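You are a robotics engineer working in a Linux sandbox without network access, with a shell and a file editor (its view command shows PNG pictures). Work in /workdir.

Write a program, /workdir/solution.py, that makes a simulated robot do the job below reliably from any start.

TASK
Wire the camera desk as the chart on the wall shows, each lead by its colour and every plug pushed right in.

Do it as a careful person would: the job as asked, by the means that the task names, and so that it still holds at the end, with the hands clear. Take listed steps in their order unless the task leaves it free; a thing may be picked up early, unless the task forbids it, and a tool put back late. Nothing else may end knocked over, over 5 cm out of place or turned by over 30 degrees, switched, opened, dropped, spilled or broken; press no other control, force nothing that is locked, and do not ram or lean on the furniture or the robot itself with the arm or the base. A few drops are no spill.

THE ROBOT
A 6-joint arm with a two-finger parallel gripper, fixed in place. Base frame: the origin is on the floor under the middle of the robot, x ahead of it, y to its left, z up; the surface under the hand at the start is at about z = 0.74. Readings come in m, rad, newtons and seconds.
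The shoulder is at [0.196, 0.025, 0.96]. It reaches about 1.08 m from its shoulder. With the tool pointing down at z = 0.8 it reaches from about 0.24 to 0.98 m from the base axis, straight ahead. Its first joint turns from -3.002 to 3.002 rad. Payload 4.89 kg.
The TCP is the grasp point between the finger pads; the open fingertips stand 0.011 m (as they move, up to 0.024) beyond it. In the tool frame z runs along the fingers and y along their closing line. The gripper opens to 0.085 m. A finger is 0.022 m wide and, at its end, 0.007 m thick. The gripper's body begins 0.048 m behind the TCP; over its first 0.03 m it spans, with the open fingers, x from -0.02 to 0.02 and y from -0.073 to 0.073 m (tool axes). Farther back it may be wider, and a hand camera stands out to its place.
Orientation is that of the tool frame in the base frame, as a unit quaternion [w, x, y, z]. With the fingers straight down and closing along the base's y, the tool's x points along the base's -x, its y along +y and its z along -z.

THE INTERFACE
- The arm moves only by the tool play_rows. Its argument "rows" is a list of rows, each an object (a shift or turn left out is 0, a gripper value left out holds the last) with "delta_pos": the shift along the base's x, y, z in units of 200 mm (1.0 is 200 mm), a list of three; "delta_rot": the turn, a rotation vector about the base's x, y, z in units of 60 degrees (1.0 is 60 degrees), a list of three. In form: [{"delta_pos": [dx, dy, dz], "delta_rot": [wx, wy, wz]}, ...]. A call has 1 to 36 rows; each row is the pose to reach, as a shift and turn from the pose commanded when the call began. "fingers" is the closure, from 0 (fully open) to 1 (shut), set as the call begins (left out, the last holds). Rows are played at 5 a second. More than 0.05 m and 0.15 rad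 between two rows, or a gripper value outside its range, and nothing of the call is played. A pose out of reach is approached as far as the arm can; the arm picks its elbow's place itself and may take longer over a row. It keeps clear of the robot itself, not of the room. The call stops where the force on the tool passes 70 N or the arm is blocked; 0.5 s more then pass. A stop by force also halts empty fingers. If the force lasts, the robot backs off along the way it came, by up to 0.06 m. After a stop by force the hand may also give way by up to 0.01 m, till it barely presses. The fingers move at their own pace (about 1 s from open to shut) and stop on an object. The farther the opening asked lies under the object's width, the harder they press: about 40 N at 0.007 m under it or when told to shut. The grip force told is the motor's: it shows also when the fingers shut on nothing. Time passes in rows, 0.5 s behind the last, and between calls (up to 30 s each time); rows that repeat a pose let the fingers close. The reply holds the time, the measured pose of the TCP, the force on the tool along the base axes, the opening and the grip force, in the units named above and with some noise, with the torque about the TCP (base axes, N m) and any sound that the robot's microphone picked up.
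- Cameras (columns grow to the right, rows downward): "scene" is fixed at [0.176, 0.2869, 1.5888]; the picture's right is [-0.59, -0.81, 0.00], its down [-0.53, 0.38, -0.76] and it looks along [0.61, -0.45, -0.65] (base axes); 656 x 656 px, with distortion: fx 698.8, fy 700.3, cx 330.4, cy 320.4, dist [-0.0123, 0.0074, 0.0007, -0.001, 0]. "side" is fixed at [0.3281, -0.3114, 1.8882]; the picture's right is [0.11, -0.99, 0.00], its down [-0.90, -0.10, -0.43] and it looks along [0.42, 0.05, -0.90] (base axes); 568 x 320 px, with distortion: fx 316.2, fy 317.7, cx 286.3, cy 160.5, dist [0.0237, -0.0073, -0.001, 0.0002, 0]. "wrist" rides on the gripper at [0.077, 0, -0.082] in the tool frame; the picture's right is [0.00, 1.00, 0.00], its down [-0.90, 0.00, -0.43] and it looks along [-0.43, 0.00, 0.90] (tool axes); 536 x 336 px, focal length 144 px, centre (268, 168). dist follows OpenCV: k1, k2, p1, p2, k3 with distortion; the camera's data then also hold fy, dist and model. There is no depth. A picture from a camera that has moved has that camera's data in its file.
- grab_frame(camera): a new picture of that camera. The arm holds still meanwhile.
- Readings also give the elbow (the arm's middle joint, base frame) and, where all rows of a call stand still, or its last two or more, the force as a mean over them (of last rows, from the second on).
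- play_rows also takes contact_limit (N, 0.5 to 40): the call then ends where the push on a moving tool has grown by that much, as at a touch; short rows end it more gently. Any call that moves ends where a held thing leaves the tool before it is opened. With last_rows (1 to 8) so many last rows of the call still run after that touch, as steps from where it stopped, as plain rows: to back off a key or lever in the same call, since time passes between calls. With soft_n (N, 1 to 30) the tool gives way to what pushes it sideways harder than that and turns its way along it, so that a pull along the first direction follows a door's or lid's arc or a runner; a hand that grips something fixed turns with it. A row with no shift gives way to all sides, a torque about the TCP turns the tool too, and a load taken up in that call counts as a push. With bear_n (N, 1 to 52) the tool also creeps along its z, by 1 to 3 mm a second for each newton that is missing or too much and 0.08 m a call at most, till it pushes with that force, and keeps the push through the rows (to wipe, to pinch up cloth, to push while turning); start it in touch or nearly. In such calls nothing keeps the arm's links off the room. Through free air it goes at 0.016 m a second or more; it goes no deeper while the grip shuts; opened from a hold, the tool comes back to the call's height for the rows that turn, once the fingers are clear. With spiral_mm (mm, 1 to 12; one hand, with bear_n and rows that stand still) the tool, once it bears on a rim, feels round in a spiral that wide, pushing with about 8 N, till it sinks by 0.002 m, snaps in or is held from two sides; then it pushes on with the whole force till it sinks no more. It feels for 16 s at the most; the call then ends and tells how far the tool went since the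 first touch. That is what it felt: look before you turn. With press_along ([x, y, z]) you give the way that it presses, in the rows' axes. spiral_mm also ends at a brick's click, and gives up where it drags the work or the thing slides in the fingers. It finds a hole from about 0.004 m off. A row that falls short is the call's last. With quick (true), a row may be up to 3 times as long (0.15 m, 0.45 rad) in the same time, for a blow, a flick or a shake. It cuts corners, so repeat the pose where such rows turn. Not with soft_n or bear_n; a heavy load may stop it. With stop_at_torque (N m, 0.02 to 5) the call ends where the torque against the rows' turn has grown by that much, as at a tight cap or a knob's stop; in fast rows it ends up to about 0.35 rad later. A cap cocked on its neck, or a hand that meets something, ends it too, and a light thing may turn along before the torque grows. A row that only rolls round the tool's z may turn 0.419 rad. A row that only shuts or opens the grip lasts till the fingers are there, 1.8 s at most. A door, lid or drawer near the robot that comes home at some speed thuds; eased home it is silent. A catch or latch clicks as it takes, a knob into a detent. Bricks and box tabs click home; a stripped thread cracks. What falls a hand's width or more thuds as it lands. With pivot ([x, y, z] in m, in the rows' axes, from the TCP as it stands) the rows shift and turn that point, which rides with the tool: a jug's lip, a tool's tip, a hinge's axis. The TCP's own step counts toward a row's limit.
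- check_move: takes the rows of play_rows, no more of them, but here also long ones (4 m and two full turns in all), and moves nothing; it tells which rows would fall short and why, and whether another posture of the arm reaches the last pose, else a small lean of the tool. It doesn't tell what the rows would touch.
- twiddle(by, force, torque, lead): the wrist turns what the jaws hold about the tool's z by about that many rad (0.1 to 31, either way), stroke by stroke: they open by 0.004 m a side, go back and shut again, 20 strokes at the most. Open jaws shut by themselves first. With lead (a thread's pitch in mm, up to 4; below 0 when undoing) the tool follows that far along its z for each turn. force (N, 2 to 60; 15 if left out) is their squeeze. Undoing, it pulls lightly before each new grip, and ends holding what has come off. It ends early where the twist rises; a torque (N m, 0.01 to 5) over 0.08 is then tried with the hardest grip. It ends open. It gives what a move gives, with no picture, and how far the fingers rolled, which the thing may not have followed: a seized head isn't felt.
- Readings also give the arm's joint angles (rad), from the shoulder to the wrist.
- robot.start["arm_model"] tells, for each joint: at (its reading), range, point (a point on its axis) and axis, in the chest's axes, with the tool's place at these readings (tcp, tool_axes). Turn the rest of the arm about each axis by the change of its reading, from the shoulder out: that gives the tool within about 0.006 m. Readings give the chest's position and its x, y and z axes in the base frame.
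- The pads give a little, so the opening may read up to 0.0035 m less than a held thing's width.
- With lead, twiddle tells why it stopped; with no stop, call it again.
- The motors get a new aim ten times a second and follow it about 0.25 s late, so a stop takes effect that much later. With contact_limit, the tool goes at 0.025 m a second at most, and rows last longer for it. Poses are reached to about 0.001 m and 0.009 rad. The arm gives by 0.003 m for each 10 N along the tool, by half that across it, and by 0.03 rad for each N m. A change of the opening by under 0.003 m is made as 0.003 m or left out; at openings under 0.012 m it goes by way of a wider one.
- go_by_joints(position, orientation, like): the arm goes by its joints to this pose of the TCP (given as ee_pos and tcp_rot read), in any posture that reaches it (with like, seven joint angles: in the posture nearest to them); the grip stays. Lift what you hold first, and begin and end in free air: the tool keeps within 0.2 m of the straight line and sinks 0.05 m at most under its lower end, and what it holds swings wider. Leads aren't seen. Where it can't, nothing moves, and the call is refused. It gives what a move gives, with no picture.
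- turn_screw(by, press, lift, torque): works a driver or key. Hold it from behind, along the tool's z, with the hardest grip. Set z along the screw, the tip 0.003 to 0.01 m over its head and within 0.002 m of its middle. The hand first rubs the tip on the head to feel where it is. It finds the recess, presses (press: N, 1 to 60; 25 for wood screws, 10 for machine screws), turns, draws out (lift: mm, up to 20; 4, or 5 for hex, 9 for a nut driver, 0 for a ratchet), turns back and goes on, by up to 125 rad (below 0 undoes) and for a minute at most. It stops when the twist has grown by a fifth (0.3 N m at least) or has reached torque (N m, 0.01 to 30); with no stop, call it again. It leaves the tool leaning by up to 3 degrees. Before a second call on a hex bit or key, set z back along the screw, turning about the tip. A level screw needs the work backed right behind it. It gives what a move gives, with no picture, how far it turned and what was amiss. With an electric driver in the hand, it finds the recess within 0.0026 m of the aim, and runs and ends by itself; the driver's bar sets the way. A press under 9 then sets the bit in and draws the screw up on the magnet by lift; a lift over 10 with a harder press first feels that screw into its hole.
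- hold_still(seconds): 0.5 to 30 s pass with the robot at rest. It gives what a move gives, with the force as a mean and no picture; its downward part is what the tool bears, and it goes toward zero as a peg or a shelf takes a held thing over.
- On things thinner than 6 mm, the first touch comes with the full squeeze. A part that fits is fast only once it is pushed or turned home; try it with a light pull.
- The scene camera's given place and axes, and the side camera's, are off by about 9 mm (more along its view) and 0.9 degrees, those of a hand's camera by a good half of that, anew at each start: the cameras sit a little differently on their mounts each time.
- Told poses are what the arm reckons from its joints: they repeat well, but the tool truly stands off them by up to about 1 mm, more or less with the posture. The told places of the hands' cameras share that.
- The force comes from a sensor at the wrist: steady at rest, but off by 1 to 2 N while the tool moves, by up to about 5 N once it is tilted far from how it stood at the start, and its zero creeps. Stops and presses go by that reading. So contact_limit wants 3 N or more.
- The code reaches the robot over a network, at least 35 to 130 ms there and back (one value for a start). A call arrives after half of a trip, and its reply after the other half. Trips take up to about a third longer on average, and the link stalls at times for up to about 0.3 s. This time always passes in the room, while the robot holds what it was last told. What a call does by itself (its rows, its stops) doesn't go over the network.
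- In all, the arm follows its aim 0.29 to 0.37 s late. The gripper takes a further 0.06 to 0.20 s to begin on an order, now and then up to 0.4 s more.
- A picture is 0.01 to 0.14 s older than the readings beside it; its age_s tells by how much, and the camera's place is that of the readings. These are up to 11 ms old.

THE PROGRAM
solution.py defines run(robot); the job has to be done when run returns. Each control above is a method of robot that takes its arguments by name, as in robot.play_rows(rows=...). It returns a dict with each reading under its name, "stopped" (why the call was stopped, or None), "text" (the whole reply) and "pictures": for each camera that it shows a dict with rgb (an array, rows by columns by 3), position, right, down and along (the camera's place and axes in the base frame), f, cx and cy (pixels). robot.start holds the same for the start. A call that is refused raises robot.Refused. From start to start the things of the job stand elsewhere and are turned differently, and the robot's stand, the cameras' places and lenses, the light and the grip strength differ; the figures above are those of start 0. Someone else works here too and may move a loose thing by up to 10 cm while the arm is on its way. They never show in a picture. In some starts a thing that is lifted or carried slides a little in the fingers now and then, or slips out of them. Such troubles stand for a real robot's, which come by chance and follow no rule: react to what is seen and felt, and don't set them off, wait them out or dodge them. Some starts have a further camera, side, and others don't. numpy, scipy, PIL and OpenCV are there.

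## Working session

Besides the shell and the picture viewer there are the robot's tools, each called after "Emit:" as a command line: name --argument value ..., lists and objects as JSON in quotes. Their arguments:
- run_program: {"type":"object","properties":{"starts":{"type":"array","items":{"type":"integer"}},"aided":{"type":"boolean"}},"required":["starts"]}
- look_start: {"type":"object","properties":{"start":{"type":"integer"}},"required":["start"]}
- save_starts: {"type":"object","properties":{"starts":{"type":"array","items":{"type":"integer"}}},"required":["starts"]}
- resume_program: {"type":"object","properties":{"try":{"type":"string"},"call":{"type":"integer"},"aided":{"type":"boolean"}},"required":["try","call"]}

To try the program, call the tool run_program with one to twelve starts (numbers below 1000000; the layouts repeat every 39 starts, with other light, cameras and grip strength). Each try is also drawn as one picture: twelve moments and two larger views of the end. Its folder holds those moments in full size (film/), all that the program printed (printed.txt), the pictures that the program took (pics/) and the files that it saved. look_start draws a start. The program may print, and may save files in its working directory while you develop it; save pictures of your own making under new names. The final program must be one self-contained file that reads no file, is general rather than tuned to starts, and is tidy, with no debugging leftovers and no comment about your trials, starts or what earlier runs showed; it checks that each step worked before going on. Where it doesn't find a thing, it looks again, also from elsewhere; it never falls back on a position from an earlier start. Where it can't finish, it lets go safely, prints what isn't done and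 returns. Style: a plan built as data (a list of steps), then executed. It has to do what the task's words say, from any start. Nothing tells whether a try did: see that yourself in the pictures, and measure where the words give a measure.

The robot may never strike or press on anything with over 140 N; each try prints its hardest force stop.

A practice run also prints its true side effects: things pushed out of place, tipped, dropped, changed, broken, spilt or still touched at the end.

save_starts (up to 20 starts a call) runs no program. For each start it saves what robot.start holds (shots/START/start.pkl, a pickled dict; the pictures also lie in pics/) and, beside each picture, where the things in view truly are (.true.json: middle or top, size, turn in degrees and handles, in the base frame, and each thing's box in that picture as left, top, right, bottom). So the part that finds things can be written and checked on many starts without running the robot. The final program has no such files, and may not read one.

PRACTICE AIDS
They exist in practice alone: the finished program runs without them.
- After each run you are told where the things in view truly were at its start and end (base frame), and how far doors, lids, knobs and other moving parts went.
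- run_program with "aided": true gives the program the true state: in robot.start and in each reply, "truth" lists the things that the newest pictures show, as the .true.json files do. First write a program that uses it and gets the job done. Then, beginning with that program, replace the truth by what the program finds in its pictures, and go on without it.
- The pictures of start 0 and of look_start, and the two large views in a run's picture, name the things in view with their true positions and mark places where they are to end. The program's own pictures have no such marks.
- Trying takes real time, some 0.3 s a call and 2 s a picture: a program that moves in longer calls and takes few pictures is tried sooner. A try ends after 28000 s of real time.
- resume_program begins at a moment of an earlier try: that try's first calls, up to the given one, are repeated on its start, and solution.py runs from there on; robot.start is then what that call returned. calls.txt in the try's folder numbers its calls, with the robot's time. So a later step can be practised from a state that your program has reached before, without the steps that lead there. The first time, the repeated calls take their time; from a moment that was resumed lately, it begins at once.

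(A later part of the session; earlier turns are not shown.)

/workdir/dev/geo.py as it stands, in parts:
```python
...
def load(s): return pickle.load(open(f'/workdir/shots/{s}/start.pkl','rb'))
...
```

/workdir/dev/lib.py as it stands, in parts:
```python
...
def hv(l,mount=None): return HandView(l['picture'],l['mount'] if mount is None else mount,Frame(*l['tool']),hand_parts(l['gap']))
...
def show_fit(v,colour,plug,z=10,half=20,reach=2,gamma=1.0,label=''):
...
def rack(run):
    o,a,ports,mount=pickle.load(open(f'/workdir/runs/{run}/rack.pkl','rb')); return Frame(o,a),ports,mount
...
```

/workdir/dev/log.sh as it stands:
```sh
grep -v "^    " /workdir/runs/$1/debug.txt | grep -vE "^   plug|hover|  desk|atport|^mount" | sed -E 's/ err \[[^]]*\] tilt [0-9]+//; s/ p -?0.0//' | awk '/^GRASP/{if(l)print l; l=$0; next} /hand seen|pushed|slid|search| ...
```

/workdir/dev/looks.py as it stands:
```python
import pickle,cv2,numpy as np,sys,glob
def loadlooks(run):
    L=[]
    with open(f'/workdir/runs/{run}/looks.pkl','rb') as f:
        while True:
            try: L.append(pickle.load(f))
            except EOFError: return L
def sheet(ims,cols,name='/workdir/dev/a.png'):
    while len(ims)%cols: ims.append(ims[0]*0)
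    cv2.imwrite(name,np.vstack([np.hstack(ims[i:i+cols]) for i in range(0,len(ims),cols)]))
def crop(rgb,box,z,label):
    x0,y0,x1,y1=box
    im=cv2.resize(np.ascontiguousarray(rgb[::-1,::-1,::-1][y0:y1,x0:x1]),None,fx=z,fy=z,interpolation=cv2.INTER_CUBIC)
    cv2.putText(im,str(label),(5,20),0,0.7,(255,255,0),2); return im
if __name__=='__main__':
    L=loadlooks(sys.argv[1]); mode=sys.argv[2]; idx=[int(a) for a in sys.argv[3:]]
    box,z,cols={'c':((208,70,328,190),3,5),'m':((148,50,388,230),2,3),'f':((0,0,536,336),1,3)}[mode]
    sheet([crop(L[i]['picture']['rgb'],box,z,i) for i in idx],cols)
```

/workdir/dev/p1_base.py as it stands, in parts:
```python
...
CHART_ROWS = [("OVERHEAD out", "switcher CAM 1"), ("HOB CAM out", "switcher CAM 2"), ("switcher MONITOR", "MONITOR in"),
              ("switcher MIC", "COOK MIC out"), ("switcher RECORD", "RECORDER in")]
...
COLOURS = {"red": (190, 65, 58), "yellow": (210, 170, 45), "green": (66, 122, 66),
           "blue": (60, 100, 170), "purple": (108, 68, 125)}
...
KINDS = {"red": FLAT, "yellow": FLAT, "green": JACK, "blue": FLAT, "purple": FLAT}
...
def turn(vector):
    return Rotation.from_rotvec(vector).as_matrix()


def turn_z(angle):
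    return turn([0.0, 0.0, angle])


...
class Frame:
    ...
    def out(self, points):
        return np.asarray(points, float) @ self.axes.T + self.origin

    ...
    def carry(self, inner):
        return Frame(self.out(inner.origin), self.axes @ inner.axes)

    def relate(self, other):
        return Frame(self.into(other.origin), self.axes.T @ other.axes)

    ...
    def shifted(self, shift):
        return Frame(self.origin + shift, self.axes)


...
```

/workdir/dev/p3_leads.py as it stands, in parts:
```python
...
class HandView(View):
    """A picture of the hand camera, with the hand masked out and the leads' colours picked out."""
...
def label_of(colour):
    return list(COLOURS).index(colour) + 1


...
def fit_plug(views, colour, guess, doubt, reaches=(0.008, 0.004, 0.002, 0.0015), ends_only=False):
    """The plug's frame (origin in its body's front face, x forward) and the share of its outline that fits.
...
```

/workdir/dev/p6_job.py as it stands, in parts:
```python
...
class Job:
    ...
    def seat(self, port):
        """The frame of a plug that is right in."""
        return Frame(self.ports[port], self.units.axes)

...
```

```bash
cd /workdir/dev && bash log.sh 011_start26 200; grep atport ../runs/011_start26/debug.txt | awk '{print}' | head -12
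```

```text
 plan cost=2.6599 order=R1 B1 R2 B2 Y1 G1 P1 G2 P2 Y2
red OVERHEAD out [-44.4 298.5 7.] h 15 L15 o34 | D0.0009 
blue HOB CAM out [-42.2 122.2 7.] h 9 L15 o34 | D0.0012 
red CAM 1 [-24.5 225.9 7.] h 10 L30 o34 | D0.0013 
blue CAM 2 [-22.2 46.5 7.] h -3 L20 o34 | D0.0009 
yellow MONITOR [-47.1 25.8 9.6] h -14 p -10.8 BLOCKED | tug yellow spot=[-62.4 29.6 12.6] width=0.021 shift=[-8.1 -18.3 0.]
yellow MONITOR [-55.2 6.8 7.8] h -22 p -5.9 L15 o34 | D0.0006 
green MIC [-96.7 -147.4 7.] h 24 L15 o27 | tug yellow AHEAD spot=[-108.3 -90.7 7.] width=0.021 shift=[41.3 -28.2 0.]
green MIC [-99.5 -152.2 7.] h 18 L15 o27 | D0.0012 
 plan cost=1.9341 order=Y2 P1 G2 P2
yellow MONITOR in [-59.4 -123. 7.] h -36 L15 o34 | D0.0003 
purple RECORD [-85.1 -240.8 7.] h -22 BLOCKED | tug purple spot=[-151.1 -212.9 8.8] width=0.005 shift=[-114.5 -61.6 0.] | TROUBLE something lay under the fingers
purple RECORD [-82.7 -238.5 7.] h -26 BLOCKED | tug purple spot=[-133.1 -214.9 9.8] width=0.005 shift=[-82. -57.2 0.]
purple RECORD [-185.1 -308.9 6.6] h -65 p -2.9 BLOCKED | tug purple spot=[-215.1 -243.9 9.6] width=0.005 shift=[-93.5 35.6 0.]
purple RECORD [-270.4 -268.5 7.] h -75 BLOCKED | tug purple spot=[-276.8 -245.4 7.] width=0.021 shift=[-39.6 121.4 0.]
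purple RECORD [-294.5 -158.1 7.] h -69 L15 o34 | D-0.0011 
green COOK MIC out [-238.9 -177.6 7.] h -84 L15 o27 | D0.0005 
purple RECORDER in [-321.7 -161.4 7.] h -137 BLOCKED | tug purple spot=[-310. -150.5 7.] width=0.021 shift=[-14.6 -13.7 0.]
purple RECORDER in [-282.8 -186.1 14.6] h -113 p 18.7 BLOCKED | tug purple spot=[-279.9 -179.1 12.] width=0.021 shift=[-7.7 -18.5 0.]
purple RECORDER in [-291. -188.8 14.4] h -114 p 18.2 BLOCKED | tug purple spot=[-281.8 -167.9 6.9] width=0.021 shift=[-8.1 -18.3 0.]
purple RECORDER in [-285.1 -200. 14.4] h -110 p 18.7 BLOCKED | tug purple spot=[-282.5 -192.9 11.8] width=0.021 shift=[-7. -18.7 0.]
purple RECORDER in [-291.5 -201.2 14.4] h -114 p 18.8 BLOCKED | tug purple spot=[-288.4 -194.2 11.9] width=0.021 shift=[-8.1 -18.3 0.]
purple RECORDER in [-299.1 -204.2 7.] h -114 L15 o34 | slid by=[-0.8 0. 2.2] pitch=1.8011 | S-0.0068 | D-0.0016 
blue RESEAT CAM 2 [-2. 53.1 40.9] h 5 p 5.5 L15 o34 | D0.0018 snapped=False [1.8 -0.3 0.8]
   atport OVERHEAD out [1.3 0.8 1.4] 1.5 1.7 0.77 True true [ 0.1 -0.2 -0.4] 0.9 0.0
   atport switcher CAM 1 [0.2 0.3 1.1] -1.9 0.2 0.69 True true [ 0.1 -1.  -0.4] -1.1 0.0
   atport HOB CAM out [0.9 0.6 1.8] -0.3 2.5 0.77 True true [ 0.2 -0.3 -0.1] 0.9 1.0
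   atport switcher CAM 2 [-1.9  0.5  1.1] 2.7 5.1 0.73 True true [-2.2 -1.4 -1.1] 2.9 4.0
   atport switcher MONITOR [0.1 0.6 1.7] -0.8 2.1 0.75 True true [-0.2 -1.1 -0.2] -1.1 0.0
   atport MONITOR in [-0.2  0.1  1.1] -1.9 0.4 0.9 True true [-0.4 -1.  -0.3] -1.1 0.0
   atport switcher MIC [0.9 0.5 1.1] 0.9 0.7 0.85 True true [ 0.4 -1.1 -0.4] 0.9 0.0
   atport COOK MIC out [0.4 0.8 0.7] 0.2 -0.1 0.89 True true [-0.  -0.6 -0.4] -0.1 0.0
   atport switcher RECORD [0.4 0.2 1.1] 3.1 -0.2 0.67 True true [-0.2 -0.9 -0.3] 2.9 0.0
   atport RECORDER in [0.7 0.3 0.6] -4.2 1.0 0.72 True true [-0.5 -1.2 -0.6] -2.1 0.0
   atport switcher CAM 2 [-2.1  0.5  2.1] 5.5 5.5 0.82 True true [-2.2 -1.4 -1.1] 2.9 4.0
   atport OVERHEAD out [1.  0.8 1.4] 2.7 1.6 0.72 True true [ 0.1 -0.2 -0.4] 0.9 0.0
```

```bash
cd /workdir/dev && head -20 ../runs/011_start6/debug.txt | grep -E "chart"; grep -h mount ../runs/01[01]_*/debug.txt; grep -E "GRASP|hand seen|slid|pushed" ../runs/011_start6/debug.txt | grep -B1 -A3 --no-group-separator "hand seen" | sed -E 's/ +/ /g' | cut -c1-110 | head -48; grep -B1 "hand seen" ../runs/011_start6/debug.txt | grep look | tr '\n' ' '
```

```text
    chart {'gaps': [np.int64(21), np.int64(20), np.int64(20), np.int64(21)], 'columns': np.int64(17), 'strengths': [0.48, 0.48, 0.48, 0.49, 0.49]}
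mount [ 3.1  0.6  0.9 -2.  -4.8 -5.7] units [ 0.742  -0.3205  0.7415] -0.03 [3 6 6 6 5 6 7 7 5 3]
mount [-2.4  2.5  2.5 -0.6  6.3  4.9] units [ 0.8418 -0.2697  0.7402] 0.01 [4 6 6 6 5 6 7 7 5 3]
mount [-2.1  0.4 -7.7  7.5 -4.6  8.4] units [ 0.8419 -0.2206  0.7415] -0.05 [4 6 6 6 5 6 7 7 5 3]
mount [-1.7 -4.1 -3.  -3.3  9.9 -7.2] units [ 0.8411 -0.1699  0.7399] 0.05 [4 6 6 6 5 6 7 7 6 3]
mount [ 3.4  0.7  0.9 -1.4 -4.2 -5.4] units [ 0.7419 -0.3201  0.7416] 0.01 [3 5 6 6 5 6 7 7 5 3]
mount [ 2.   3.8  2.4 -7.   8.5 -6.5] units [ 0.7915 -0.1701  0.7417] 0.0 [3 6 6 6 5 6 7 7 6 3]
mount [-0.8  1.8  9.6 -3.3  4.7 -5.6] units [ 0.7416 -0.2193  0.7404] 0.06 [2 5 6 6 5 6 7 6 5 3]
mount [ 1.6  1.1 -0.2 -0.8 -2.2 -1.2] units [ 0.7419 -0.3199  0.7408] -0.05 [4 6 6 6 5 6 7 7 5 3]
mount [-1.8 -3.6 -3.3 -2.9  9.5 -7.1] units [ 0.8411 -0.17    0.7404] 0.04 [4 6 6 6 5 6 7 7 6 3]
mount [-0.7  5.6  1.1 -1.2 -3.2 -0.6] units [ 0.7413 -0.1689  0.7383] 0.1 [4 6 7 6 6 7 7 7 6 3]
GRASP red switcher CAM 1 [-52.8 199.2 7. ] h 12 p 0.0 err [-0.6 2.2 -1.7] tilt 90 lean 15 open 0.034
 hand seen [-0.4 0. 1.3] 2.2 fit 0.84 true [ 1. -0.3 1.7] -0.0
 hand seen [-1.8 0. 2.8] 4.9 fit 0.85 true [ 0.9 -0.4 1.1] 1.9
 slid by=[-1.7 0. 2.2] pitch=2.9282
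 pushed depth=-0.0015 snapped=True offset=[-1.5 -0.3 0.5]
GRASP red OVERHEAD out [-64. 274.9 7. ] h 31 p 0.0 err [-1. 1. -1.7] tilt 90 lean 15 open 0.034
 hand seen [0.5 0. 0.3] 0.1 fit 0.74 true [ 1. -0.8 1.7] -0.0
 hand seen [0.1 0. 1.1] 2.7 fit 0.92 true [1. 0. 1.8] -0.2
 pushed depth=0.0003 snapped=True offset=[ 0.3 -0.1 -0.5]
GRASP yellow switcher MONITOR [-40.9 15.6 7. ] h -23 p -0.0 err [-1.2 0.9 -1.7] tilt 90 lean 15 open 0.034
GRASP yellow switcher MONITOR [-40.9 15.6 7. ] h -24 p -0.0 err [-1.2 0.9 -1.7] tilt 90 lean 15 open 0.034
GRASP yellow switcher MONITOR [-41. 15.7 7. ] h -23 p -0.0 err [-1.3 0.9 -1.7] tilt 90 lean 15 open 0.034
 hand seen [-0.3 0. 1.4] 1.8 fit 0.84 true [2.2 0.2 1.7] -0.0
 hand seen [1. 0. 0.3] 1.4 fit 0.92 true [ 1.6 -0.2 0.8] -1.8
 pushed depth=-0.0006 snapped=True offset=[-0.6 -0.4 -0.4]
GRASP blue HOB CAM out [-117.1 48.1 7. ] h -27 p -0.0 err [-2.1 0.3 -1.7] tilt 90 BLOCKED
GRASP blue HOB CAM out [-98.9 63.2 7. ] h -51 p -0.0 err [-1.3 -0.5 -1.9] tilt 87 lean 15 open 0.034
 hand seen [ 2.1 0. -1. ] -3.2 fit 0.84 true [2. 0.5 1.8] -3.0
 hand seen [-4. 0. 2.3] 6.8 fit 0.85 true [-0. -0.5 0.9] 7.2
 slid by=[-3.9 0. 1.8] pitch=4.7611
 pushed depth=-0.0009 snapped=True offset=[-0.9 -0.4 2.4]
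GRASP yellow MONITOR in [-39.8 -64.6 7. ] h -5 p -0.0 err [-1.9 0.6 -1.7] tilt 90 lean 15 open 0.034
GRASP yellow MONITOR in [-39.7 -64.5 7. ] h -5 p -0.0 err [-1.9 0.8 -1.7] tilt 90 lean 15 open 0.034
 hand seen [0.1 0. 2.2] 2.6 fit 0.84 true [ 2.8 -0.5 1.7] 0.0
 hand seen [0.3 0. 1. ] 3.4 fit 0.88 true [ 2.1 -0.6 -0. ] -2.8
 pushed depth=-0.0014 snapped=True offset=[-1.4 -0.5 -0.3]
GRASP blue switcher CAM 2 [-203.7 33.1 7. ] h -78 p -0.0 err [-1.2 -1.4 -1.7] tilt 90 lean 25 open 0.034
 hand seen [ 1.5 0. -0.5] -2.6 fit 0.85 true [2. 1.1 1.7] -0.0
 hand seen [-1. 0. 4.5] 8.8 fit 0.85 true [0.2 0. 2.9] 3.9
 slid by=[-0.9 0. 3.8] pitch=6.7869
 pushed depth=-0.0023 snapped=True offset=[-2.3 -0.1 2.9]
GRASP green switcher MIC [ -62.7 -130.5 7. ] h 16 p 0.0 err [-0.5 2. -1.7] tilt 90 lean 15 open 0.027
 hand seen [-0.6 0. 3.5] 3.7 fit 0.76 true [ 1. -0.3 1.7] -0.0
 hand seen [-0.9 0. 1.2] 2.3 fit 0.76 true [ 2.3 0. -1.9] -3.8
 pushed depth=0.0003 snapped=True offset=[ 0.3 -0.6 -0.7]
GRASP purple switcher RECORD [ -10.5 -316. 9.3] h -11 p 5.0 err [-1.3 2.5 0.6] tilt 90 lean 15 open 0.034
 hand seen [-0.3 0. 0.1] 1.0 fit 0.84 true [ 1. -0. -0.7] -5.0
 hand seen [ 2.1 0. -2.1] -2.6 fit 0.84 true [ 1.4 -0.5 -0.6] -5.8
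 slid by=[ 2. 0. -2.9] pitch=-4.6538
 pushed depth=0.0021 snapped=True offset=[ 2.1 -0.8 -0.2]
GRASP green COOK MIC out [ -54.5 -217.7 7. ] h -32 p -0.0 err [-1.6 0.8 -1.7] tilt 90 BLOCKED
GRASP green COOK MIC out [-179.5 -168.3 7. ] h -80 p -0.0 err [-1.7 -1.7 -1.7] tilt 90 lean 35 open 0.027
 hand seen [1.7 0. 2.8] -2.1 fit 0.57 true [3.6 1.7 3.5] -2.0
 hand seen [-0.9 0. 2. ] 3.9 fit 0.67 true [ 2.2 -0.3 0.9] 0.5
 slid by=[-0.9 0. 1.4] pitch=1.9127
 pushed depth=-0.0 snapped=True offset=[-0. -0.2 -1.3]
GRASP purple RECORDER in [-103.6 -243.9 7. ] h -45 p -0.0 err [-2.2 -0.2 -1.7] tilt 90 BLOCKED
GRASP purple RECORDER in [-186. -217. 7.] h -77 p -0.0 err [-2. -0.6 -1.7] tilt 90 lean 15 open 0.034
    look 27     look 28     look 38     look 39     look 70     look 71     look 136     look 137     look 159     look 160     look 172     look 173     look 182     look 183     look 193     look 194     look 230     look 231     look 258     look 259 
```

```bash
cd /workdir/dev && cat > t21.py <<'E'
import re,sys,glob,numpy as np
num=lambda s:[float(x) for x in re.findall(r'-?\d+\.?\d*',s)]
for f in sorted(sum([glob.glob(f'../runs/{p}*/debug.txt') for p in sys.argv[1:]],[])):
    cur=[];out=[]
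    for l in open(f):
        if l.startswith('GRASP'): cur=[]; col=l.split()[1]; h=re.search(r'h (-?\d+)',l)[1]
        if 'slipped' in l: out.append('SLIP')
        if 'hand seen' in l and 'true' in l:
            cur.append(num(l))
            if len(cur)==2:
                a,b=cur; tx,tz,tp=b[5]-a[5],b[7]-a[7],b[8]-a[8]
                nose=30 if col=='green' else 9
                tip=tz+nose*np.radians(tp); stip=b[2]+nose*np.radians(b[3])
                if abs(tp+1.5)>4 or abs(tx)>2 or abs(tip+0.7)>(1.8 if nose==9 else 3.5): out.append(f'{col[0]} h{h} true({tx:.1f},{tz:.1f},{tp:.1f}) seen({b[0]},{b[2]},{b[3]})')
    print(f.split('/')[2],' ; '.join(out))
E
python3 t21.py 009 010 011; grep -m3 -h -A0 "wrist_torque" ../runs/011_start6/calls.txt | head -3; sed -n 1,5p ../runs/011_start6/calls.txt | cut -c1-200
```

```text
009_start11 p h-72 true(-0.8,1.0,4.5) seen(-1.0,1.4,3.9)
009_start2 r h21 true(0.1,1.1,0.1) seen(0.4,0.6,2.0) ; g h-15 true(1.1,-2.6,-3.1) seen(-1.2,1.3,0.0)
009_start26 r h10 true(1.7,-2.4,-3.6) seen(0.7,-0.4,0.2) ; b h76 true(-0.5,1.2,1.8) seen(-1.0,1.6,3.5)
009_start7 r h-88 true(-0.1,1.0,4.3) seen(-1.0,3.7,7.4) ; g h26 true(1.3,-2.3,-3.7) seen(-0.4,0.7,0.3) ; p h-73 true(-1.3,2.5,11.1) seen(-2.7,3.7,6.4)
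010_start1 
010_start2 b h-8 true(-1.4,1.6,2.2) seen(0.5,0.6,1.4) ; g h-2 true(2.2,-2.6,-3.3) seen(-0.6,0.7,1.1)
010_start3 SLIP ; p h-6 true(-0.9,0.2,4.1) seen(-0.6,0.7,3.3)
010_start4 b h-52 true(-1.3,1.0,2.4) seen(-1.1,1.6,2.6)
011_start1 p h-63 true(-0.9,1.3,1.9) seen(0.4,1.1,4.7)
011_start14 p h-59 true(-1.0,1.8,1.1) seen(0.1,1.9,2.8)
011_start26 p h-69 true(-2.6,0.9,2.0) seen(-0.3,2.0,2.4) ; p h-114 true(-1.7,1.8,2.0) seen(-0.9,2.9,3.8)
011_start35 SLIP
011_start4 b h-75 true(-0.5,0.9,1.6) seen(-0.3,1.5,3.7)
011_start6 b h-51 true(-2.0,-0.9,10.2) seen(-4.0,2.3,6.8) ; b h-78 true(-1.8,1.2,3.9) seen(-1.0,4.5,8.8) ; g h16 true(1.3,-3.6,-3.8) seen(-0.9,1.2,2.3) ; p h-77 true(-1.7,2.1,2.7) seen(-0.6,4.2,5.2)
1 0.1 s grab_frame
2 0.1 s grab_frame
3 0.2 s grab_frame
4 5.0 s play_rows
5 5.1 s grab_frame
```

```bash
cd /workdir/dev && python3 - <<'E'
exec(open('lib.py').read())
def truef(t):
    R = turn_z(np.radians(t['yaw'] + 90)) @ turn([0, -np.radians(t['tilt'] - 90), 0])
    return Frame(np.array(t['centre']) + R[:, 0] * (0.084 - t['size'][2]) / 2, R)
L=loadlooks('011_start6'); ims=[]
for i,c in ((27,'red'),(28,'red'),(136,'blue'),(137,'blue'),(172,'blue'),(173,'blue'),(258,'purple'),(259,'purple')):
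    l=L[i]; v=HandView(l['picture'],l['mount'],Frame(*l['tool']),[])
    t=min((truef(t) for t in l['truth'] if t['name']==c+' plug'),key=lambda f:np.linalg.norm(f.origin-l['tool'][0]))
    ims.append(show_fit(v,c,t.shifted(np.array([-0.001,0.001,-0.0017])),z=7,half=26,reach=4,label=i))
sheet(ims,4)
E
```

```text
(no output)
```

View /workdir/dev/a.png

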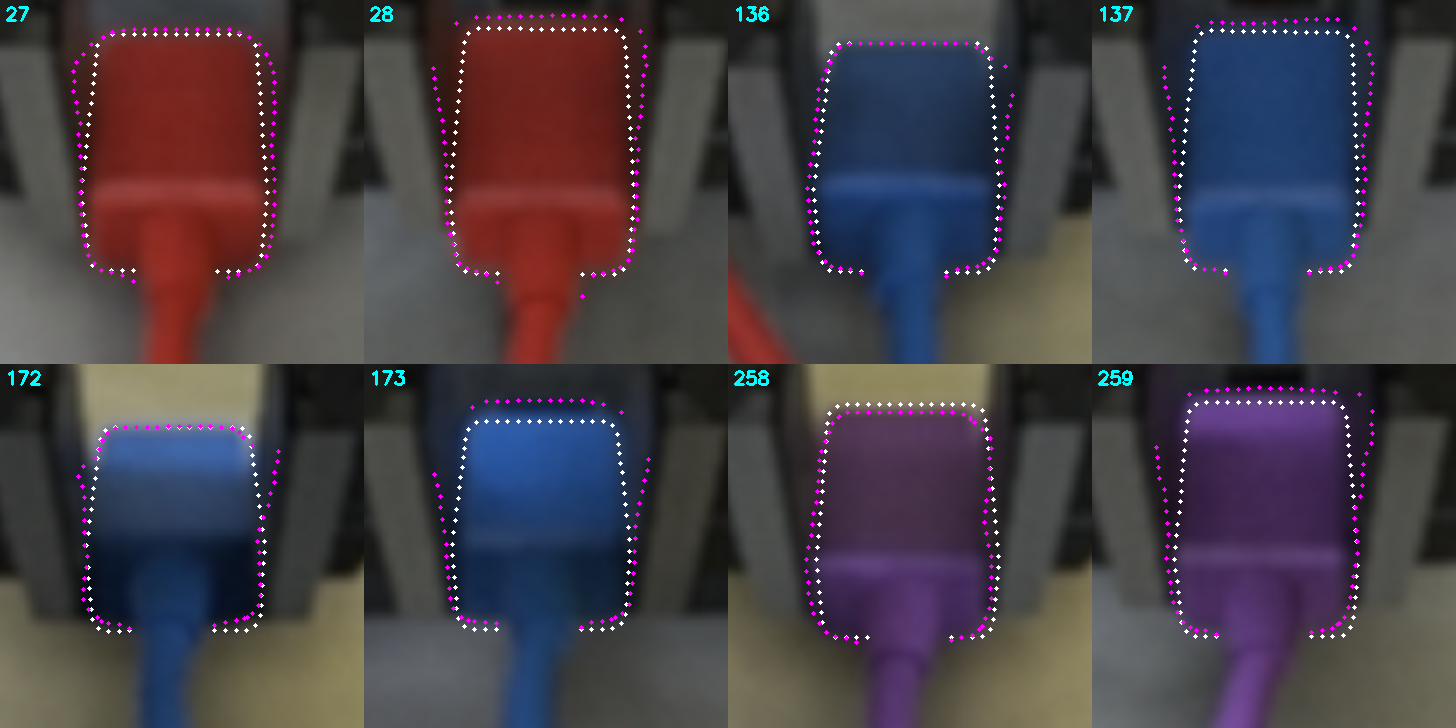

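```bash
cd /workdir/dev && cat > t22.py <<'E'
exec(open('lib.py').read())
import re,glob,os
def truef(t):
    R = turn_z(np.radians(t['yaw'] + 90)) @ turn([0, -np.radians(t['tilt'] - 90), 0])
    return Frame(np.array(t['centre']) + R[:, 0] * (0.084 - t['size'][2]) / 2, R)
WC={p:c for c,ps in zip(['red','blue','yellow','green','purple'],CHART_ROWS) for p in ps}
if not os.path.exists('cases.pkl'):
    hand=[];seated=[];loose=[]
    for run in sorted(os.path.basename(p) for p in glob.glob('../runs/009*')+glob.glob('../runs/010_start[23]')+glob.glob('../runs/011*')):
        U,ports,mount=rack(run); L=loadlooks(run); T=open(f'../runs/{run}/debug.txt').read().split('\n'); cur=[]
        for a,b in zip(T,T[1:]):
            if b.startswith('GRASP'): cur=[]; col=b.split()[1]
            if 'hand seen' in b:
                cur.append(L[int(a.split()[1])])
                if len(cur)==2: hand.append((run,col,cur))
        desks=[(int(a),int(b)) for a,b in re.findall(r'desk \d+ (\d+) views, look (\d+)','\n'.join(T))]
        if run[:3]!='009':
            n,last=desks[-1]; seated.append((run,U,ports,L[last-12:last+1]))
            n,last=desks[0]; loose.append((run,U,ports,L[last-12:last+1]))
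    pickle.dump((hand,[(r,(U.origin,U.axes),p,l) for r,U,p,l in seated],[(r,(U.origin,U.axes),p,l) for r,U,p,l in loose]),open('cases.pkl','wb'))
hand,seated,loose=pickle.load(open('cases.pkl','rb'))
def alltrue(ls,c):
    out=[]
    for l in ls:
        for t in l['truth']:
            if t['name']==c+' plug' and all(np.linalg.norm(truef(t).origin-o.origin)>0.01 for o in out): out.append(truef(t))
    return out
def evaluate(parts='hsl'):
    if 'h' in parts:
        E=[]
        for run,c,ls in hand:
            e=[]
            for l in ls:
                tool=Frame(*l['tool']); v=HandView(l['picture'],l['mount'],tool,[])
                t=min(alltrue([l],c),key=lambda f:np.linalg.norm(f.origin-tool.origin))
                if not e: g=tool.relate(t); g=Frame(g.origin*[1,0,1],turn([0,-np.arctan2(g.axes[2,0],g.axes[0,0]),0]))
                s,f=infit(v,c,tool,g,not e); g=tool.relate(s)
                r=t.relate(s); tip=r.out([KINDS[c].nose,0,0]); e.append(np.array([tip[2]*1000,np.degrees(r.pitch),f]))
            E.append(np.r_[c=='green',e[1]-e[0]][:3])
        E=np.array(E)
        for g in (0,1): e=E[E[:,0]==g,1:]; print('hand',g,'tipz,pitch err mean',e.mean(0).round(2),'sd',e.std(0).round(2),'max',abs(e-e.mean(0)).max(0).round(1))
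    for key,cases in (('s',seated),('l',loose)):
        if key not in parts: continue
        A=[]
        for run,U,ports,ls in cases:
            U=Frame(*U); views=[hv(l) for l in ls]; E=[]
            for c in COLOURS:
                for t in alltrue(ls,c):
                    if key=='s':
                        port=min(ports,key=lambda p:np.linalg.norm(ports[p]-t.origin)); seat=Frame(ports[port],U.axes)
                        if np.linalg.norm(seat.origin-t.origin)>0.01: continue
                        p,f=fit_plug(views,c,seat,[0.004,0.004,0.002,0.01 if c=='green' else 0.1,0.1,0.2]); r=seat.relate(p); tr=seat.relate(t)
                        E.append(np.r_[r.origin*1000,np.degrees([r.heading-tr.heading,r.pitch-tr.pitch]),f])
                    else:
                        p,f=fit_plug(views,c,t.shifted(np.array([0.002,-0.002,0.002])),[0.006,0.006,0.006,0.01 if c=='green' else 0.3,0.3,0.3]); r=t.relate(p)
                        E.append(np.r_[U.axes.T@(p.origin-t.origin)*1000-[0,0,(U.origin[2]-0.74)*1000],np.degrees([r.heading,r.pitch]),f])
            E=np.array(E); A.append(E)
            if 'v' in parts: print(key,run[4:],E.mean(0).round(1),'sd',E.std(0).round(1))
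        M=np.array([a.mean(0) for a in A]); print(key,'mean',M.mean(0).round(2),'between',M.std(0).round(2),'within',np.concatenate([a-a.mean(0) for a in A]).std(0).round(2),'minfit',min(a[:,5].min() for a in A).round(2))
def infit(v,c,tool,g,first):
    d=0.002 if first else 0.004
    return fit_plug([v],c,tool.carry(g),[d,1e-4,d,1e-3,25*d,1e-3],(2*d,0.004,0.002,0.0015),ends_only=True)
GAMMA=1.0; HALF=2.5; ITER=3
def new_edges(view, colour, pixels, normals, reach):
    def along(offsets, image, mode=cv2.INTER_LINEAR):
        return cv2.remap(image, (pixels[:, None] + offsets[..., None] * normals[:, None]).astype(np.float32), None, mode)
    def hidden(offsets):
        labels, free = (along(offsets, image, cv2.INTER_NEAREST) for image in (view.labels, view.free))
        return ((free == 0) | ((labels != 0) & (labels != label_of(colour)))).any(1)
    if getattr(view,'g',None)!=GAMMA:
        rgb=255*(view.rgb.astype(np.float32)/255)**GAMMA; rgb=cv2.GaussianBlur(rgb,(0,0),0.5); view.sh=np.dstack([0.4*rgb.mean(-1),np.diff(rgb,axis=-1)]); view.g=GAMMA
    offsets = np.arange(-reach, reach + 2.01, 0.25)
    purity = along(offsets, view.purity[colour])
    ends = (purity[:, :-1] >= 0.4) & (purity[:, 1:] < 0.4)
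    edges = offsets[np.where(ends, abs(offsets[:-1]), np.inf).argmin(1)]
    window = np.arange(-HALF, HALF+0.01, 0.25)
    for _ in range(ITER):
        profile = along(edges[:, None] + window, view.sh)
        profile = profile - profile[:, -3:].mean(1, keepdims=True)
        contrast = profile[:, :3].mean(1, keepdims=True)
        filled = np.clip((profile * contrast).sum(-1) / ((contrast ** 2).sum(-1) + 1e-3), 0, 1)
        edges = edges + 0.25 * (filled.sum(1) - len(window) / 2)
    sound = ends.any(1) & (np.linalg.norm(contrast[:, 0], axis=1) > 12/GAMMA**2) & ~hidden(edges[:, None] + window)
    return np.where(sound, edges, np.nan), ~hidden(window)
if __name__=='__main__':
    print('old'); evaluate('hslv')
    find_edges=new_edges
    for GAMMA,HALF,ITER in ((1,2,3),(2.2,2,3)):
        print(GAMMA,HALF,ITER); evaluate()
E
time python3 t22.py
```

```text
old
hand 0 tipz,pitch err mean [0.81 1.86] sd [1.2  1.45] max [4.2 5.8]
hand 1 tipz,pitch err mean [2.15 1.92] sd [0.86 1.03] max [2.4 3. ]
s start2 [0.1 0.3 1.1 0.3 0.7 0.8] sd [0.4 0.2 0.2 0.5 0.6 0.1]
s start3 [ 0.4  0.1  0.8 -0.   0.8  0.8] sd [0.4 0.2 0.2 0.8 0.5 0.1]
s start1 [0.4 0.4 0.8 0.2 0.9 0.9] sd [0.3 0.3 0.2 0.5 0.4 0.1]
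s start14 [0.9 0.3 0.9 0.4 0.3 0.8] sd [0.4 0.2 0.1 0.8 0.7 0.1]
s start26 [ 0.5  0.6  1.4 -0.3  0.8  0.8] sd [0.5 0.3 0.3 0.8 0.7 0.1]
s start35 [-0.   0.3  0.6  0.3  1.   0.9] sd [0.3 0.1 0.2 0.3 0.5 0.1]
s start4 [0.2 0.7 0.9 0.4 0.6 0.8] sd [0.4 0.2 0.3 1.  0.6 0.1]
s start6 [-0.5  0.7  1.9  0.1 -0.5  0.7] sd [0.5 0.2 0.2 2.1 0.9 0.1]
s mean [0.25 0.42 1.04 0.17 0.58 0.82] between [0.39 0.2  0.4  0.22 0.44 0.06] within [0.42 0.22 0.23 1.   0.63 0.07] minfit 0.55
l start2 [-0.   0.6  0.7  0.3  0.7  1. ] sd [0.3 0.3 0.2 0.3 0.4 0. ]
l start3 [ 0.3 -0.3  0.6  0.1  0.6  1. ] sd [0.4 0.4 0.4 0.3 0.5 0. ]
l start1 [0.3 0.3 0.4 0.2 0.6 1. ] sd [0.2 0.4 0.1 0.5 0.3 0. ]
l start14 [0.3 0.2 0.6 0.1 0.5 1. ] sd [0.3 0.3 0.3 0.4 0.3 0. ]
l start26 [0.2 1.2 0.9 0.2 0.9 0.9] sd [0.3 0.4 0.4 0.4 0.3 0. ]
l start35 [-0.   0.2  0.4  0.1  0.6  1. ] sd [0.3 0.3 0.3 0.4 0.4 0. ]
l start4 [-0.8  0.4  0.8 -0.   0.5  0.9] sd [0.4 0.3 0.3 0.3 0.5 0. ]
l start6 [-1.   1.8  2.   0.6  0.7  0.9] sd [0.4 0.6 0.4 0.9 1.1 0. ]
l mean [-0.1   0.57  0.8   0.2   0.62  0.95] between [0.48 0.62 0.48 0.19 0.13 0.02] within [0.34 0.39 0.32 0.49 0.53 0.03] minfit 0.84
1 2 3
hand 0 tipz,pitch err mean [0.23 1.41] sd [0.78 1.09] max [2.9 6.4]
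hand 1 tipz,pitch err mean [1.05 0.85] sd [0.67 0.77] max [1.4 1.6]
s mean [0.   0.32 0.78 0.28 0.51 0.88] between [0.41 0.22 0.41 0.11 0.19 0.04] within [0.34 0.23 0.16 0.5  0.34 0.06] minfit 0.64
l mean [-0.12  0.48  0.61  0.14  0.43  0.95] between [0.49 0.6  0.47 0.16 0.15 0.01] within [0.34 0.38 0.26 0.4  0.42 0.03] minfit 0.81
2.2 2 3
hand 0 tipz,pitch err mean [0.   0.77] sd [0.81 1.2 ] max [5.6 6.6]
hand 1 tipz,pitch err mean [0.77 0.72] sd [1.11 1.35] max [2.5 4.2]
s mean [-0.01  0.2   0.67  0.09  0.65  0.85] between [0.42 0.18 0.32 0.15 0.18 0.03] within [0.43 0.34 0.27 0.5  0.37 0.07] minfit 0.63
l mean [-0.17  0.49  0.45  0.05  0.31  0.9 ] between [0.48 0.58 0.39 0.11 0.2  0.01] within [0.41 0.4  0.27 0.42 0.33 0.04] minfit 0.78
real	2m25.871s
user	2m21.588s
sys	0m1.730s
```

```bash
cd /workdir/dev; wc -l *.py; cat p1_base.py
```

```text
    61 ba0.py
    65 dbg.py
    10 desks.py
    14 geo.py
    12 keys0.py
    33 lib.py
    18 looks.py
    15 mont.py
    16 mont2.py
   228 p1_base.py
    79 p2_survey.py
   254 p3_leads.py
   113 p4_arm.py
   236 p5_plan.py
   468 p6_job.py
   283 p6_job_v1.py
     8 t1.py
    19 t10.py
    12 t11.py
    14 t12.py
    13 t13.py
     7 t14.py
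    10 t15.py
    26 t16.py
    29 t17.py
    30 t18.py
    20 t19.py
    23 t2.py
    19 t20.py
    15 t21.py
    89 t22.py
    22 t2b.py
    26 t3.py
    10 t4.py
    28 t5.py
    17 t6.py
    10 t7.py
    19 t8.py
     8 t9.py
    16 x1.py
    10 x2.py
  2405 total
"""Wire the camera desk as the wall chart shows."""
from dataclasses import dataclass
from functools import cache
from itertools import product

import cv2
import numpy as np
from scipy.ndimage import gaussian_filter
from scipy.optimize import least_squares
from scipy.spatial import cKDTree
from scipy.spatial.transform import Rotation

DESK_Z = 0.74
UP = np.array([0.0, 0.0, 1.0])

# The row of units, in its own frame: the origin is on the desk under the switcher's middle port,
# x runs into the front panels and y to the left.
KEYS_Z = 0.094
PORT_Z = 0.040
# name: (y, width and height of the opening)
PORTS = {
    "OVERHEAD out": (0.285, 0.015, 0.0055),
    "HOB CAM out": (0.190, 0.015, 0.0055),
    "switcher CAM 1": (0.105, 0.015, 0.0055),
    "switcher CAM 2": (0.0525, 0.015, 0.0055),
    "switcher MONITOR": (0.0, 0.015, 0.0055),
    "switcher MIC": (-0.0525, 0.0066, 0.0066),
    "switcher RECORD": (-0.105, 0.013, 0.0055),
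    "MONITOR in": (-0.190, 0.015, 0.0055),
    "COOK MIC out": (-0.285, 0.0066, 0.0066),
    "RECORDER in": (-0.380, 0.013, 0.0055),
}
# The ports that the chart's rows join, from top to bottom; each row's colour is read off the chart.
CHART_ROWS = [("OVERHEAD out", "switcher CAM 1"), ("HOB CAM out", "switcher CAM 2"), ("switcher MONITOR", "MONITOR in"),
              ("switcher MIC", "COOK MIC out"), ("switcher RECORD", "RECORDER in")]

# The colours of the leads as the cameras see them, in their order round the colour wheel.
COLOURS = {"red": (190, 65, 58), "yellow": (210, 170, 45), "green": (66, 122, 66),
           "blue": (60, 100, 170), "purple": (108, 68, 125)}


@dataclass(frozen=True)
class Kind:
    """A kind of plug: the size of its coloured body and the length of its metal nose."""
    length: float
    width: float
    nose: float
    round: bool


FLAT, JACK = Kind(0.0315, 0.021, 0.009, False), Kind(0.0315, 0.014, 0.030, True)
KINDS = {"red": FLAT, "yellow": FLAT, "green": JACK, "blue": FLAT, "purple": FLAT}
THICK, ROUNDING = 0.014, 0.002
BOOT, BOOT_RADIUS, CABLE, CABLE_RADIUS = 0.012, 0.005, 0.35, 0.0025


class Trouble(Exception):
    """A step did not work."""


class Replan(Exception):
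    """The leads lie so that another order of the steps is better."""


# ---------------------------------------------------------------- geometry

def turn(vector):
    return Rotation.from_rotvec(vector).as_matrix()


def turn_z(angle):
    return turn([0.0, 0.0, angle])


def rotvec(matrix):
    return Rotation.from_matrix(matrix).as_rotvec()


def wrap(angle):
    return (angle + np.pi) % (2 * np.pi) - np.pi


def tool_axes(heading, lean):
    """Fingers down and closing across the heading, their tips swung forward by lean."""
    return turn_z(heading) @ turn([0.0, -lean, 0.0]) @ np.diag([-1.0, 1.0, -1.0])


@dataclass
class Frame:
    origin: np.ndarray
    axes: np.ndarray

    @property
    def heading(self):
        return np.arctan2(self.axes[1, 0], self.axes[0, 0])

    @property
    def pitch(self):
        return np.arcsin(self.axes[2, 0])

    def out(self, points):
        return np.asarray(points, float) @ self.axes.T + self.origin

    def into(self, points):
        return (np.asarray(points, float) - self.origin) @ self.axes

    def carry(self, inner):
        return Frame(self.out(inner.origin), self.axes @ inner.axes)

    def relate(self, other):
        return Frame(self.into(other.origin), self.axes.T @ other.axes)

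    def inverse(self):
        return Frame(self.into(np.zeros(3)), self.axes.T)

    def shifted(self, shift):
        return Frame(self.origin + shift, self.axes)


class View:
    """A picture and its camera; mount is a small correction (shift, turn) in the camera's axes."""

    def __init__(self, picture, mount=np.zeros(6)):
        self.rgb = np.ascontiguousarray(picture["rgb"])
        u, _, vt = np.linalg.svd(np.array([picture[k] for k in ("right", "down", "along")], float).T)
        self.told = Frame(np.array(picture["position"], float), u @ vt)
        self.focal = np.array([picture["f"], picture.get("fy", picture["f"])])
        self.centre = np.array([picture["cx"], picture["cy"]]) - 0.5
        self.dist = picture.get("dist")
        self.free = np.ones(self.rgb.shape[:2], np.uint8)
        self.set_mount(mount)

    def set_mount(self, mount):
        self.camera = self.told.carry(Frame(mount[:3], turn(mount[3:])))

    def project(self, points):
        local = self.camera.into(points)
        flat = local[..., :2] / np.maximum(local[..., 2:], 1e-3)
        if self.dist is not None:
            r2 = np.minimum((flat ** 2).sum(-1, keepdims=True), 2.0)
            flat = flat * (1 + self.dist[0] * r2 + self.dist[1] * r2 ** 2)
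        return flat * self.focal + self.centre

    def on_level(self, pixels, z):
        flat = (np.asarray(pixels, float) - self.centre) / self.focal
        rays = np.concatenate([flat, np.ones_like(flat[..., :1])], -1) @ self.camera.axes.T
        return self.camera.origin + rays * ((z - self.camera.origin[2]) / rays[..., 2:])

    def sample(self, points, image=None, mode=cv2.INTER_LINEAR):
        """The image at a 2-D grid of points, and where they are in sight."""
        pixels = np.clip(self.project(points), -99, 9999).astype(np.float32)
        values = cv2.remap(self.rgb if image is None else image, pixels, None, mode)
        return values, cv2.remap(self.free, pixels, None, cv2.INTER_NEAREST) > 0


def level_grid(xs, ys, z):
    x, y = np.meshgrid(xs, ys, indexing="ij")
    return np.stack([x, y, np.full_like(x, z)], -1)


# ---------------------------------------------------------------- finding the units

def key_pad_pattern(heading, step):
    """The switcher's top with its two rows of keys, and the part of the square that it covers."""
    span = np.arange(-0.14, 0.1401, step / 3)[: 3 * (int(0.28 / step) // 2 * 2 - 1)]
    span = span - span.mean()
    local = level_grid(span, span, 0.0) @ turn_z(heading)
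    x, y = local[..., 0], local[..., 1]
    keys = (abs(x) < 0.03) & (abs(y) < 0.12) & (abs(x % 0.03 - 0.015) < 0.011) & (abs(y % 0.03 - 0.015) < 0.011)
    pattern = np.where(keys[..., None], 1.0, 0.15) * np.ones(3)
    pattern[keys & (x > 0) & (y > 0.09)] = (0.45, 0.85, 0.45)
    pattern[keys & (x < 0) & (abs(y - 0.075) < 0.015)] = (0.95, 0.35, 0.3)
    cover = (x > -0.045) & (x < 0.075) & (abs(y) < 0.132)
    size = (len(span) // 3,) * 2
    pattern = cv2.resize(pattern.astype(np.float32), size, interpolation=cv2.INTER_AREA)
    return cv2.GaussianBlur(pattern, (0, 0), 0.003 / step), cover[1::3, 1::3].astype(np.float32)


def match_key_pad(view, middle, reach, headings, step):
    span = np.arange(-reach - 0.14, reach + 0.14, step)
    grid = level_grid(middle[0] + span, middle[1] + span, DESK_Z + KEYS_Z)
    top = view.sample(grid)[0].astype(np.float32).mean(2)
    best = (-1.0, None)
    for heading in headings:
        pattern, cover = key_pad_pattern(heading, step)
        pattern = pattern.mean(2)
        pattern = (pattern - pattern[cover > 0].mean()) * cover
        product, total, squares = (cv2.matchTemplate(a, b, cv2.TM_CCORR)
                                   for a, b in ((top, pattern), (top, cover), (top * top, cover)))
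        spread = np.maximum(squares - total ** 2 / cover.sum(), 100 * cover.sum())
        score = product / np.sqrt(spread * (pattern ** 2).sum())
        i, j = np.unravel_index(score.argmax(), score.shape)
        if score[i, j] > best[0]:
            half = len(cover) // 2
            best = (score[i, j], Frame(grid[i + half, j + half], turn_z(heading)))
    return best


def find_units(view):
    """The frame of the row of units from the switcher's keys, and how well they match (0 to 1)."""
    _, pad = match_key_pad(view, (0.0, 0.0), 1.15, np.radians(np.arange(0, 360, 6)), 0.006)
    facing = pad.heading if pad.axes[:, 0] @ pad.origin > 0 else pad.heading + np.pi
    score, pad = match_key_pad(view, pad.origin, 0.03, facing + np.radians(np.arange(-7, 7.1, 0.5)), 0.002)
    return Frame(pad.out([-0.047, 0.0, -KEYS_Z]), pad.axes), score


# ---------------------------------------------------------------- the hand

FINGER, TIP, OPEN = 0.022, 0.0237, 0.085
CAMERA_BOX = np.array([[x, y, z] for x in (0.05, 0.1) for y in (-0.045, 0.045) for z in (-0.13, -0.072)])
MOST_TURN = np.radians(120)


def tip_length(gap):
    """How far the fingertips stand beyond the TCP at an opening."""
    return min(np.sqrt(0.0572 ** 2 - (gap / 2 - 0.0049) ** 2) - 0.032, TIP)


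def hand_parts(gap):
    """The corners of convex pieces that make up the hand, in the tool's frame."""
    tip, inner = tip_length(gap), gap / 2
    pad = [(0.011, inner, tip), (0.011, inner + 0.007, tip), (0.007, inner + 0.013, tip - 0.018),
           (0.011, inner, tip - 0.038), (0.011, inner + 0.014, tip - 0.038)]
    knuckle = [(0.0135, inner + 0.014, tip - 0.036), (0.0135, inner + 0.034, tip - 0.050),
               (0.0195, inner + 0.002, tip - 0.044), (0.0195, 0.008, -0.075), (0.0195, 0.068, -0.072)]
    palm = [(0.030, 0.040, -0.085), (0.022, 0.030, -0.050), (0.030, -0.040, -0.085), (0.022, -0.030, -0.050)]
    pieces = [np.array(piece) * [1, side, 1] for piece in (pad, knuckle) for side in (1, -1)] + [np.array(palm)]
    return [np.r_[piece, piece * [-1, 1, 1]] for piece in pieces]
```

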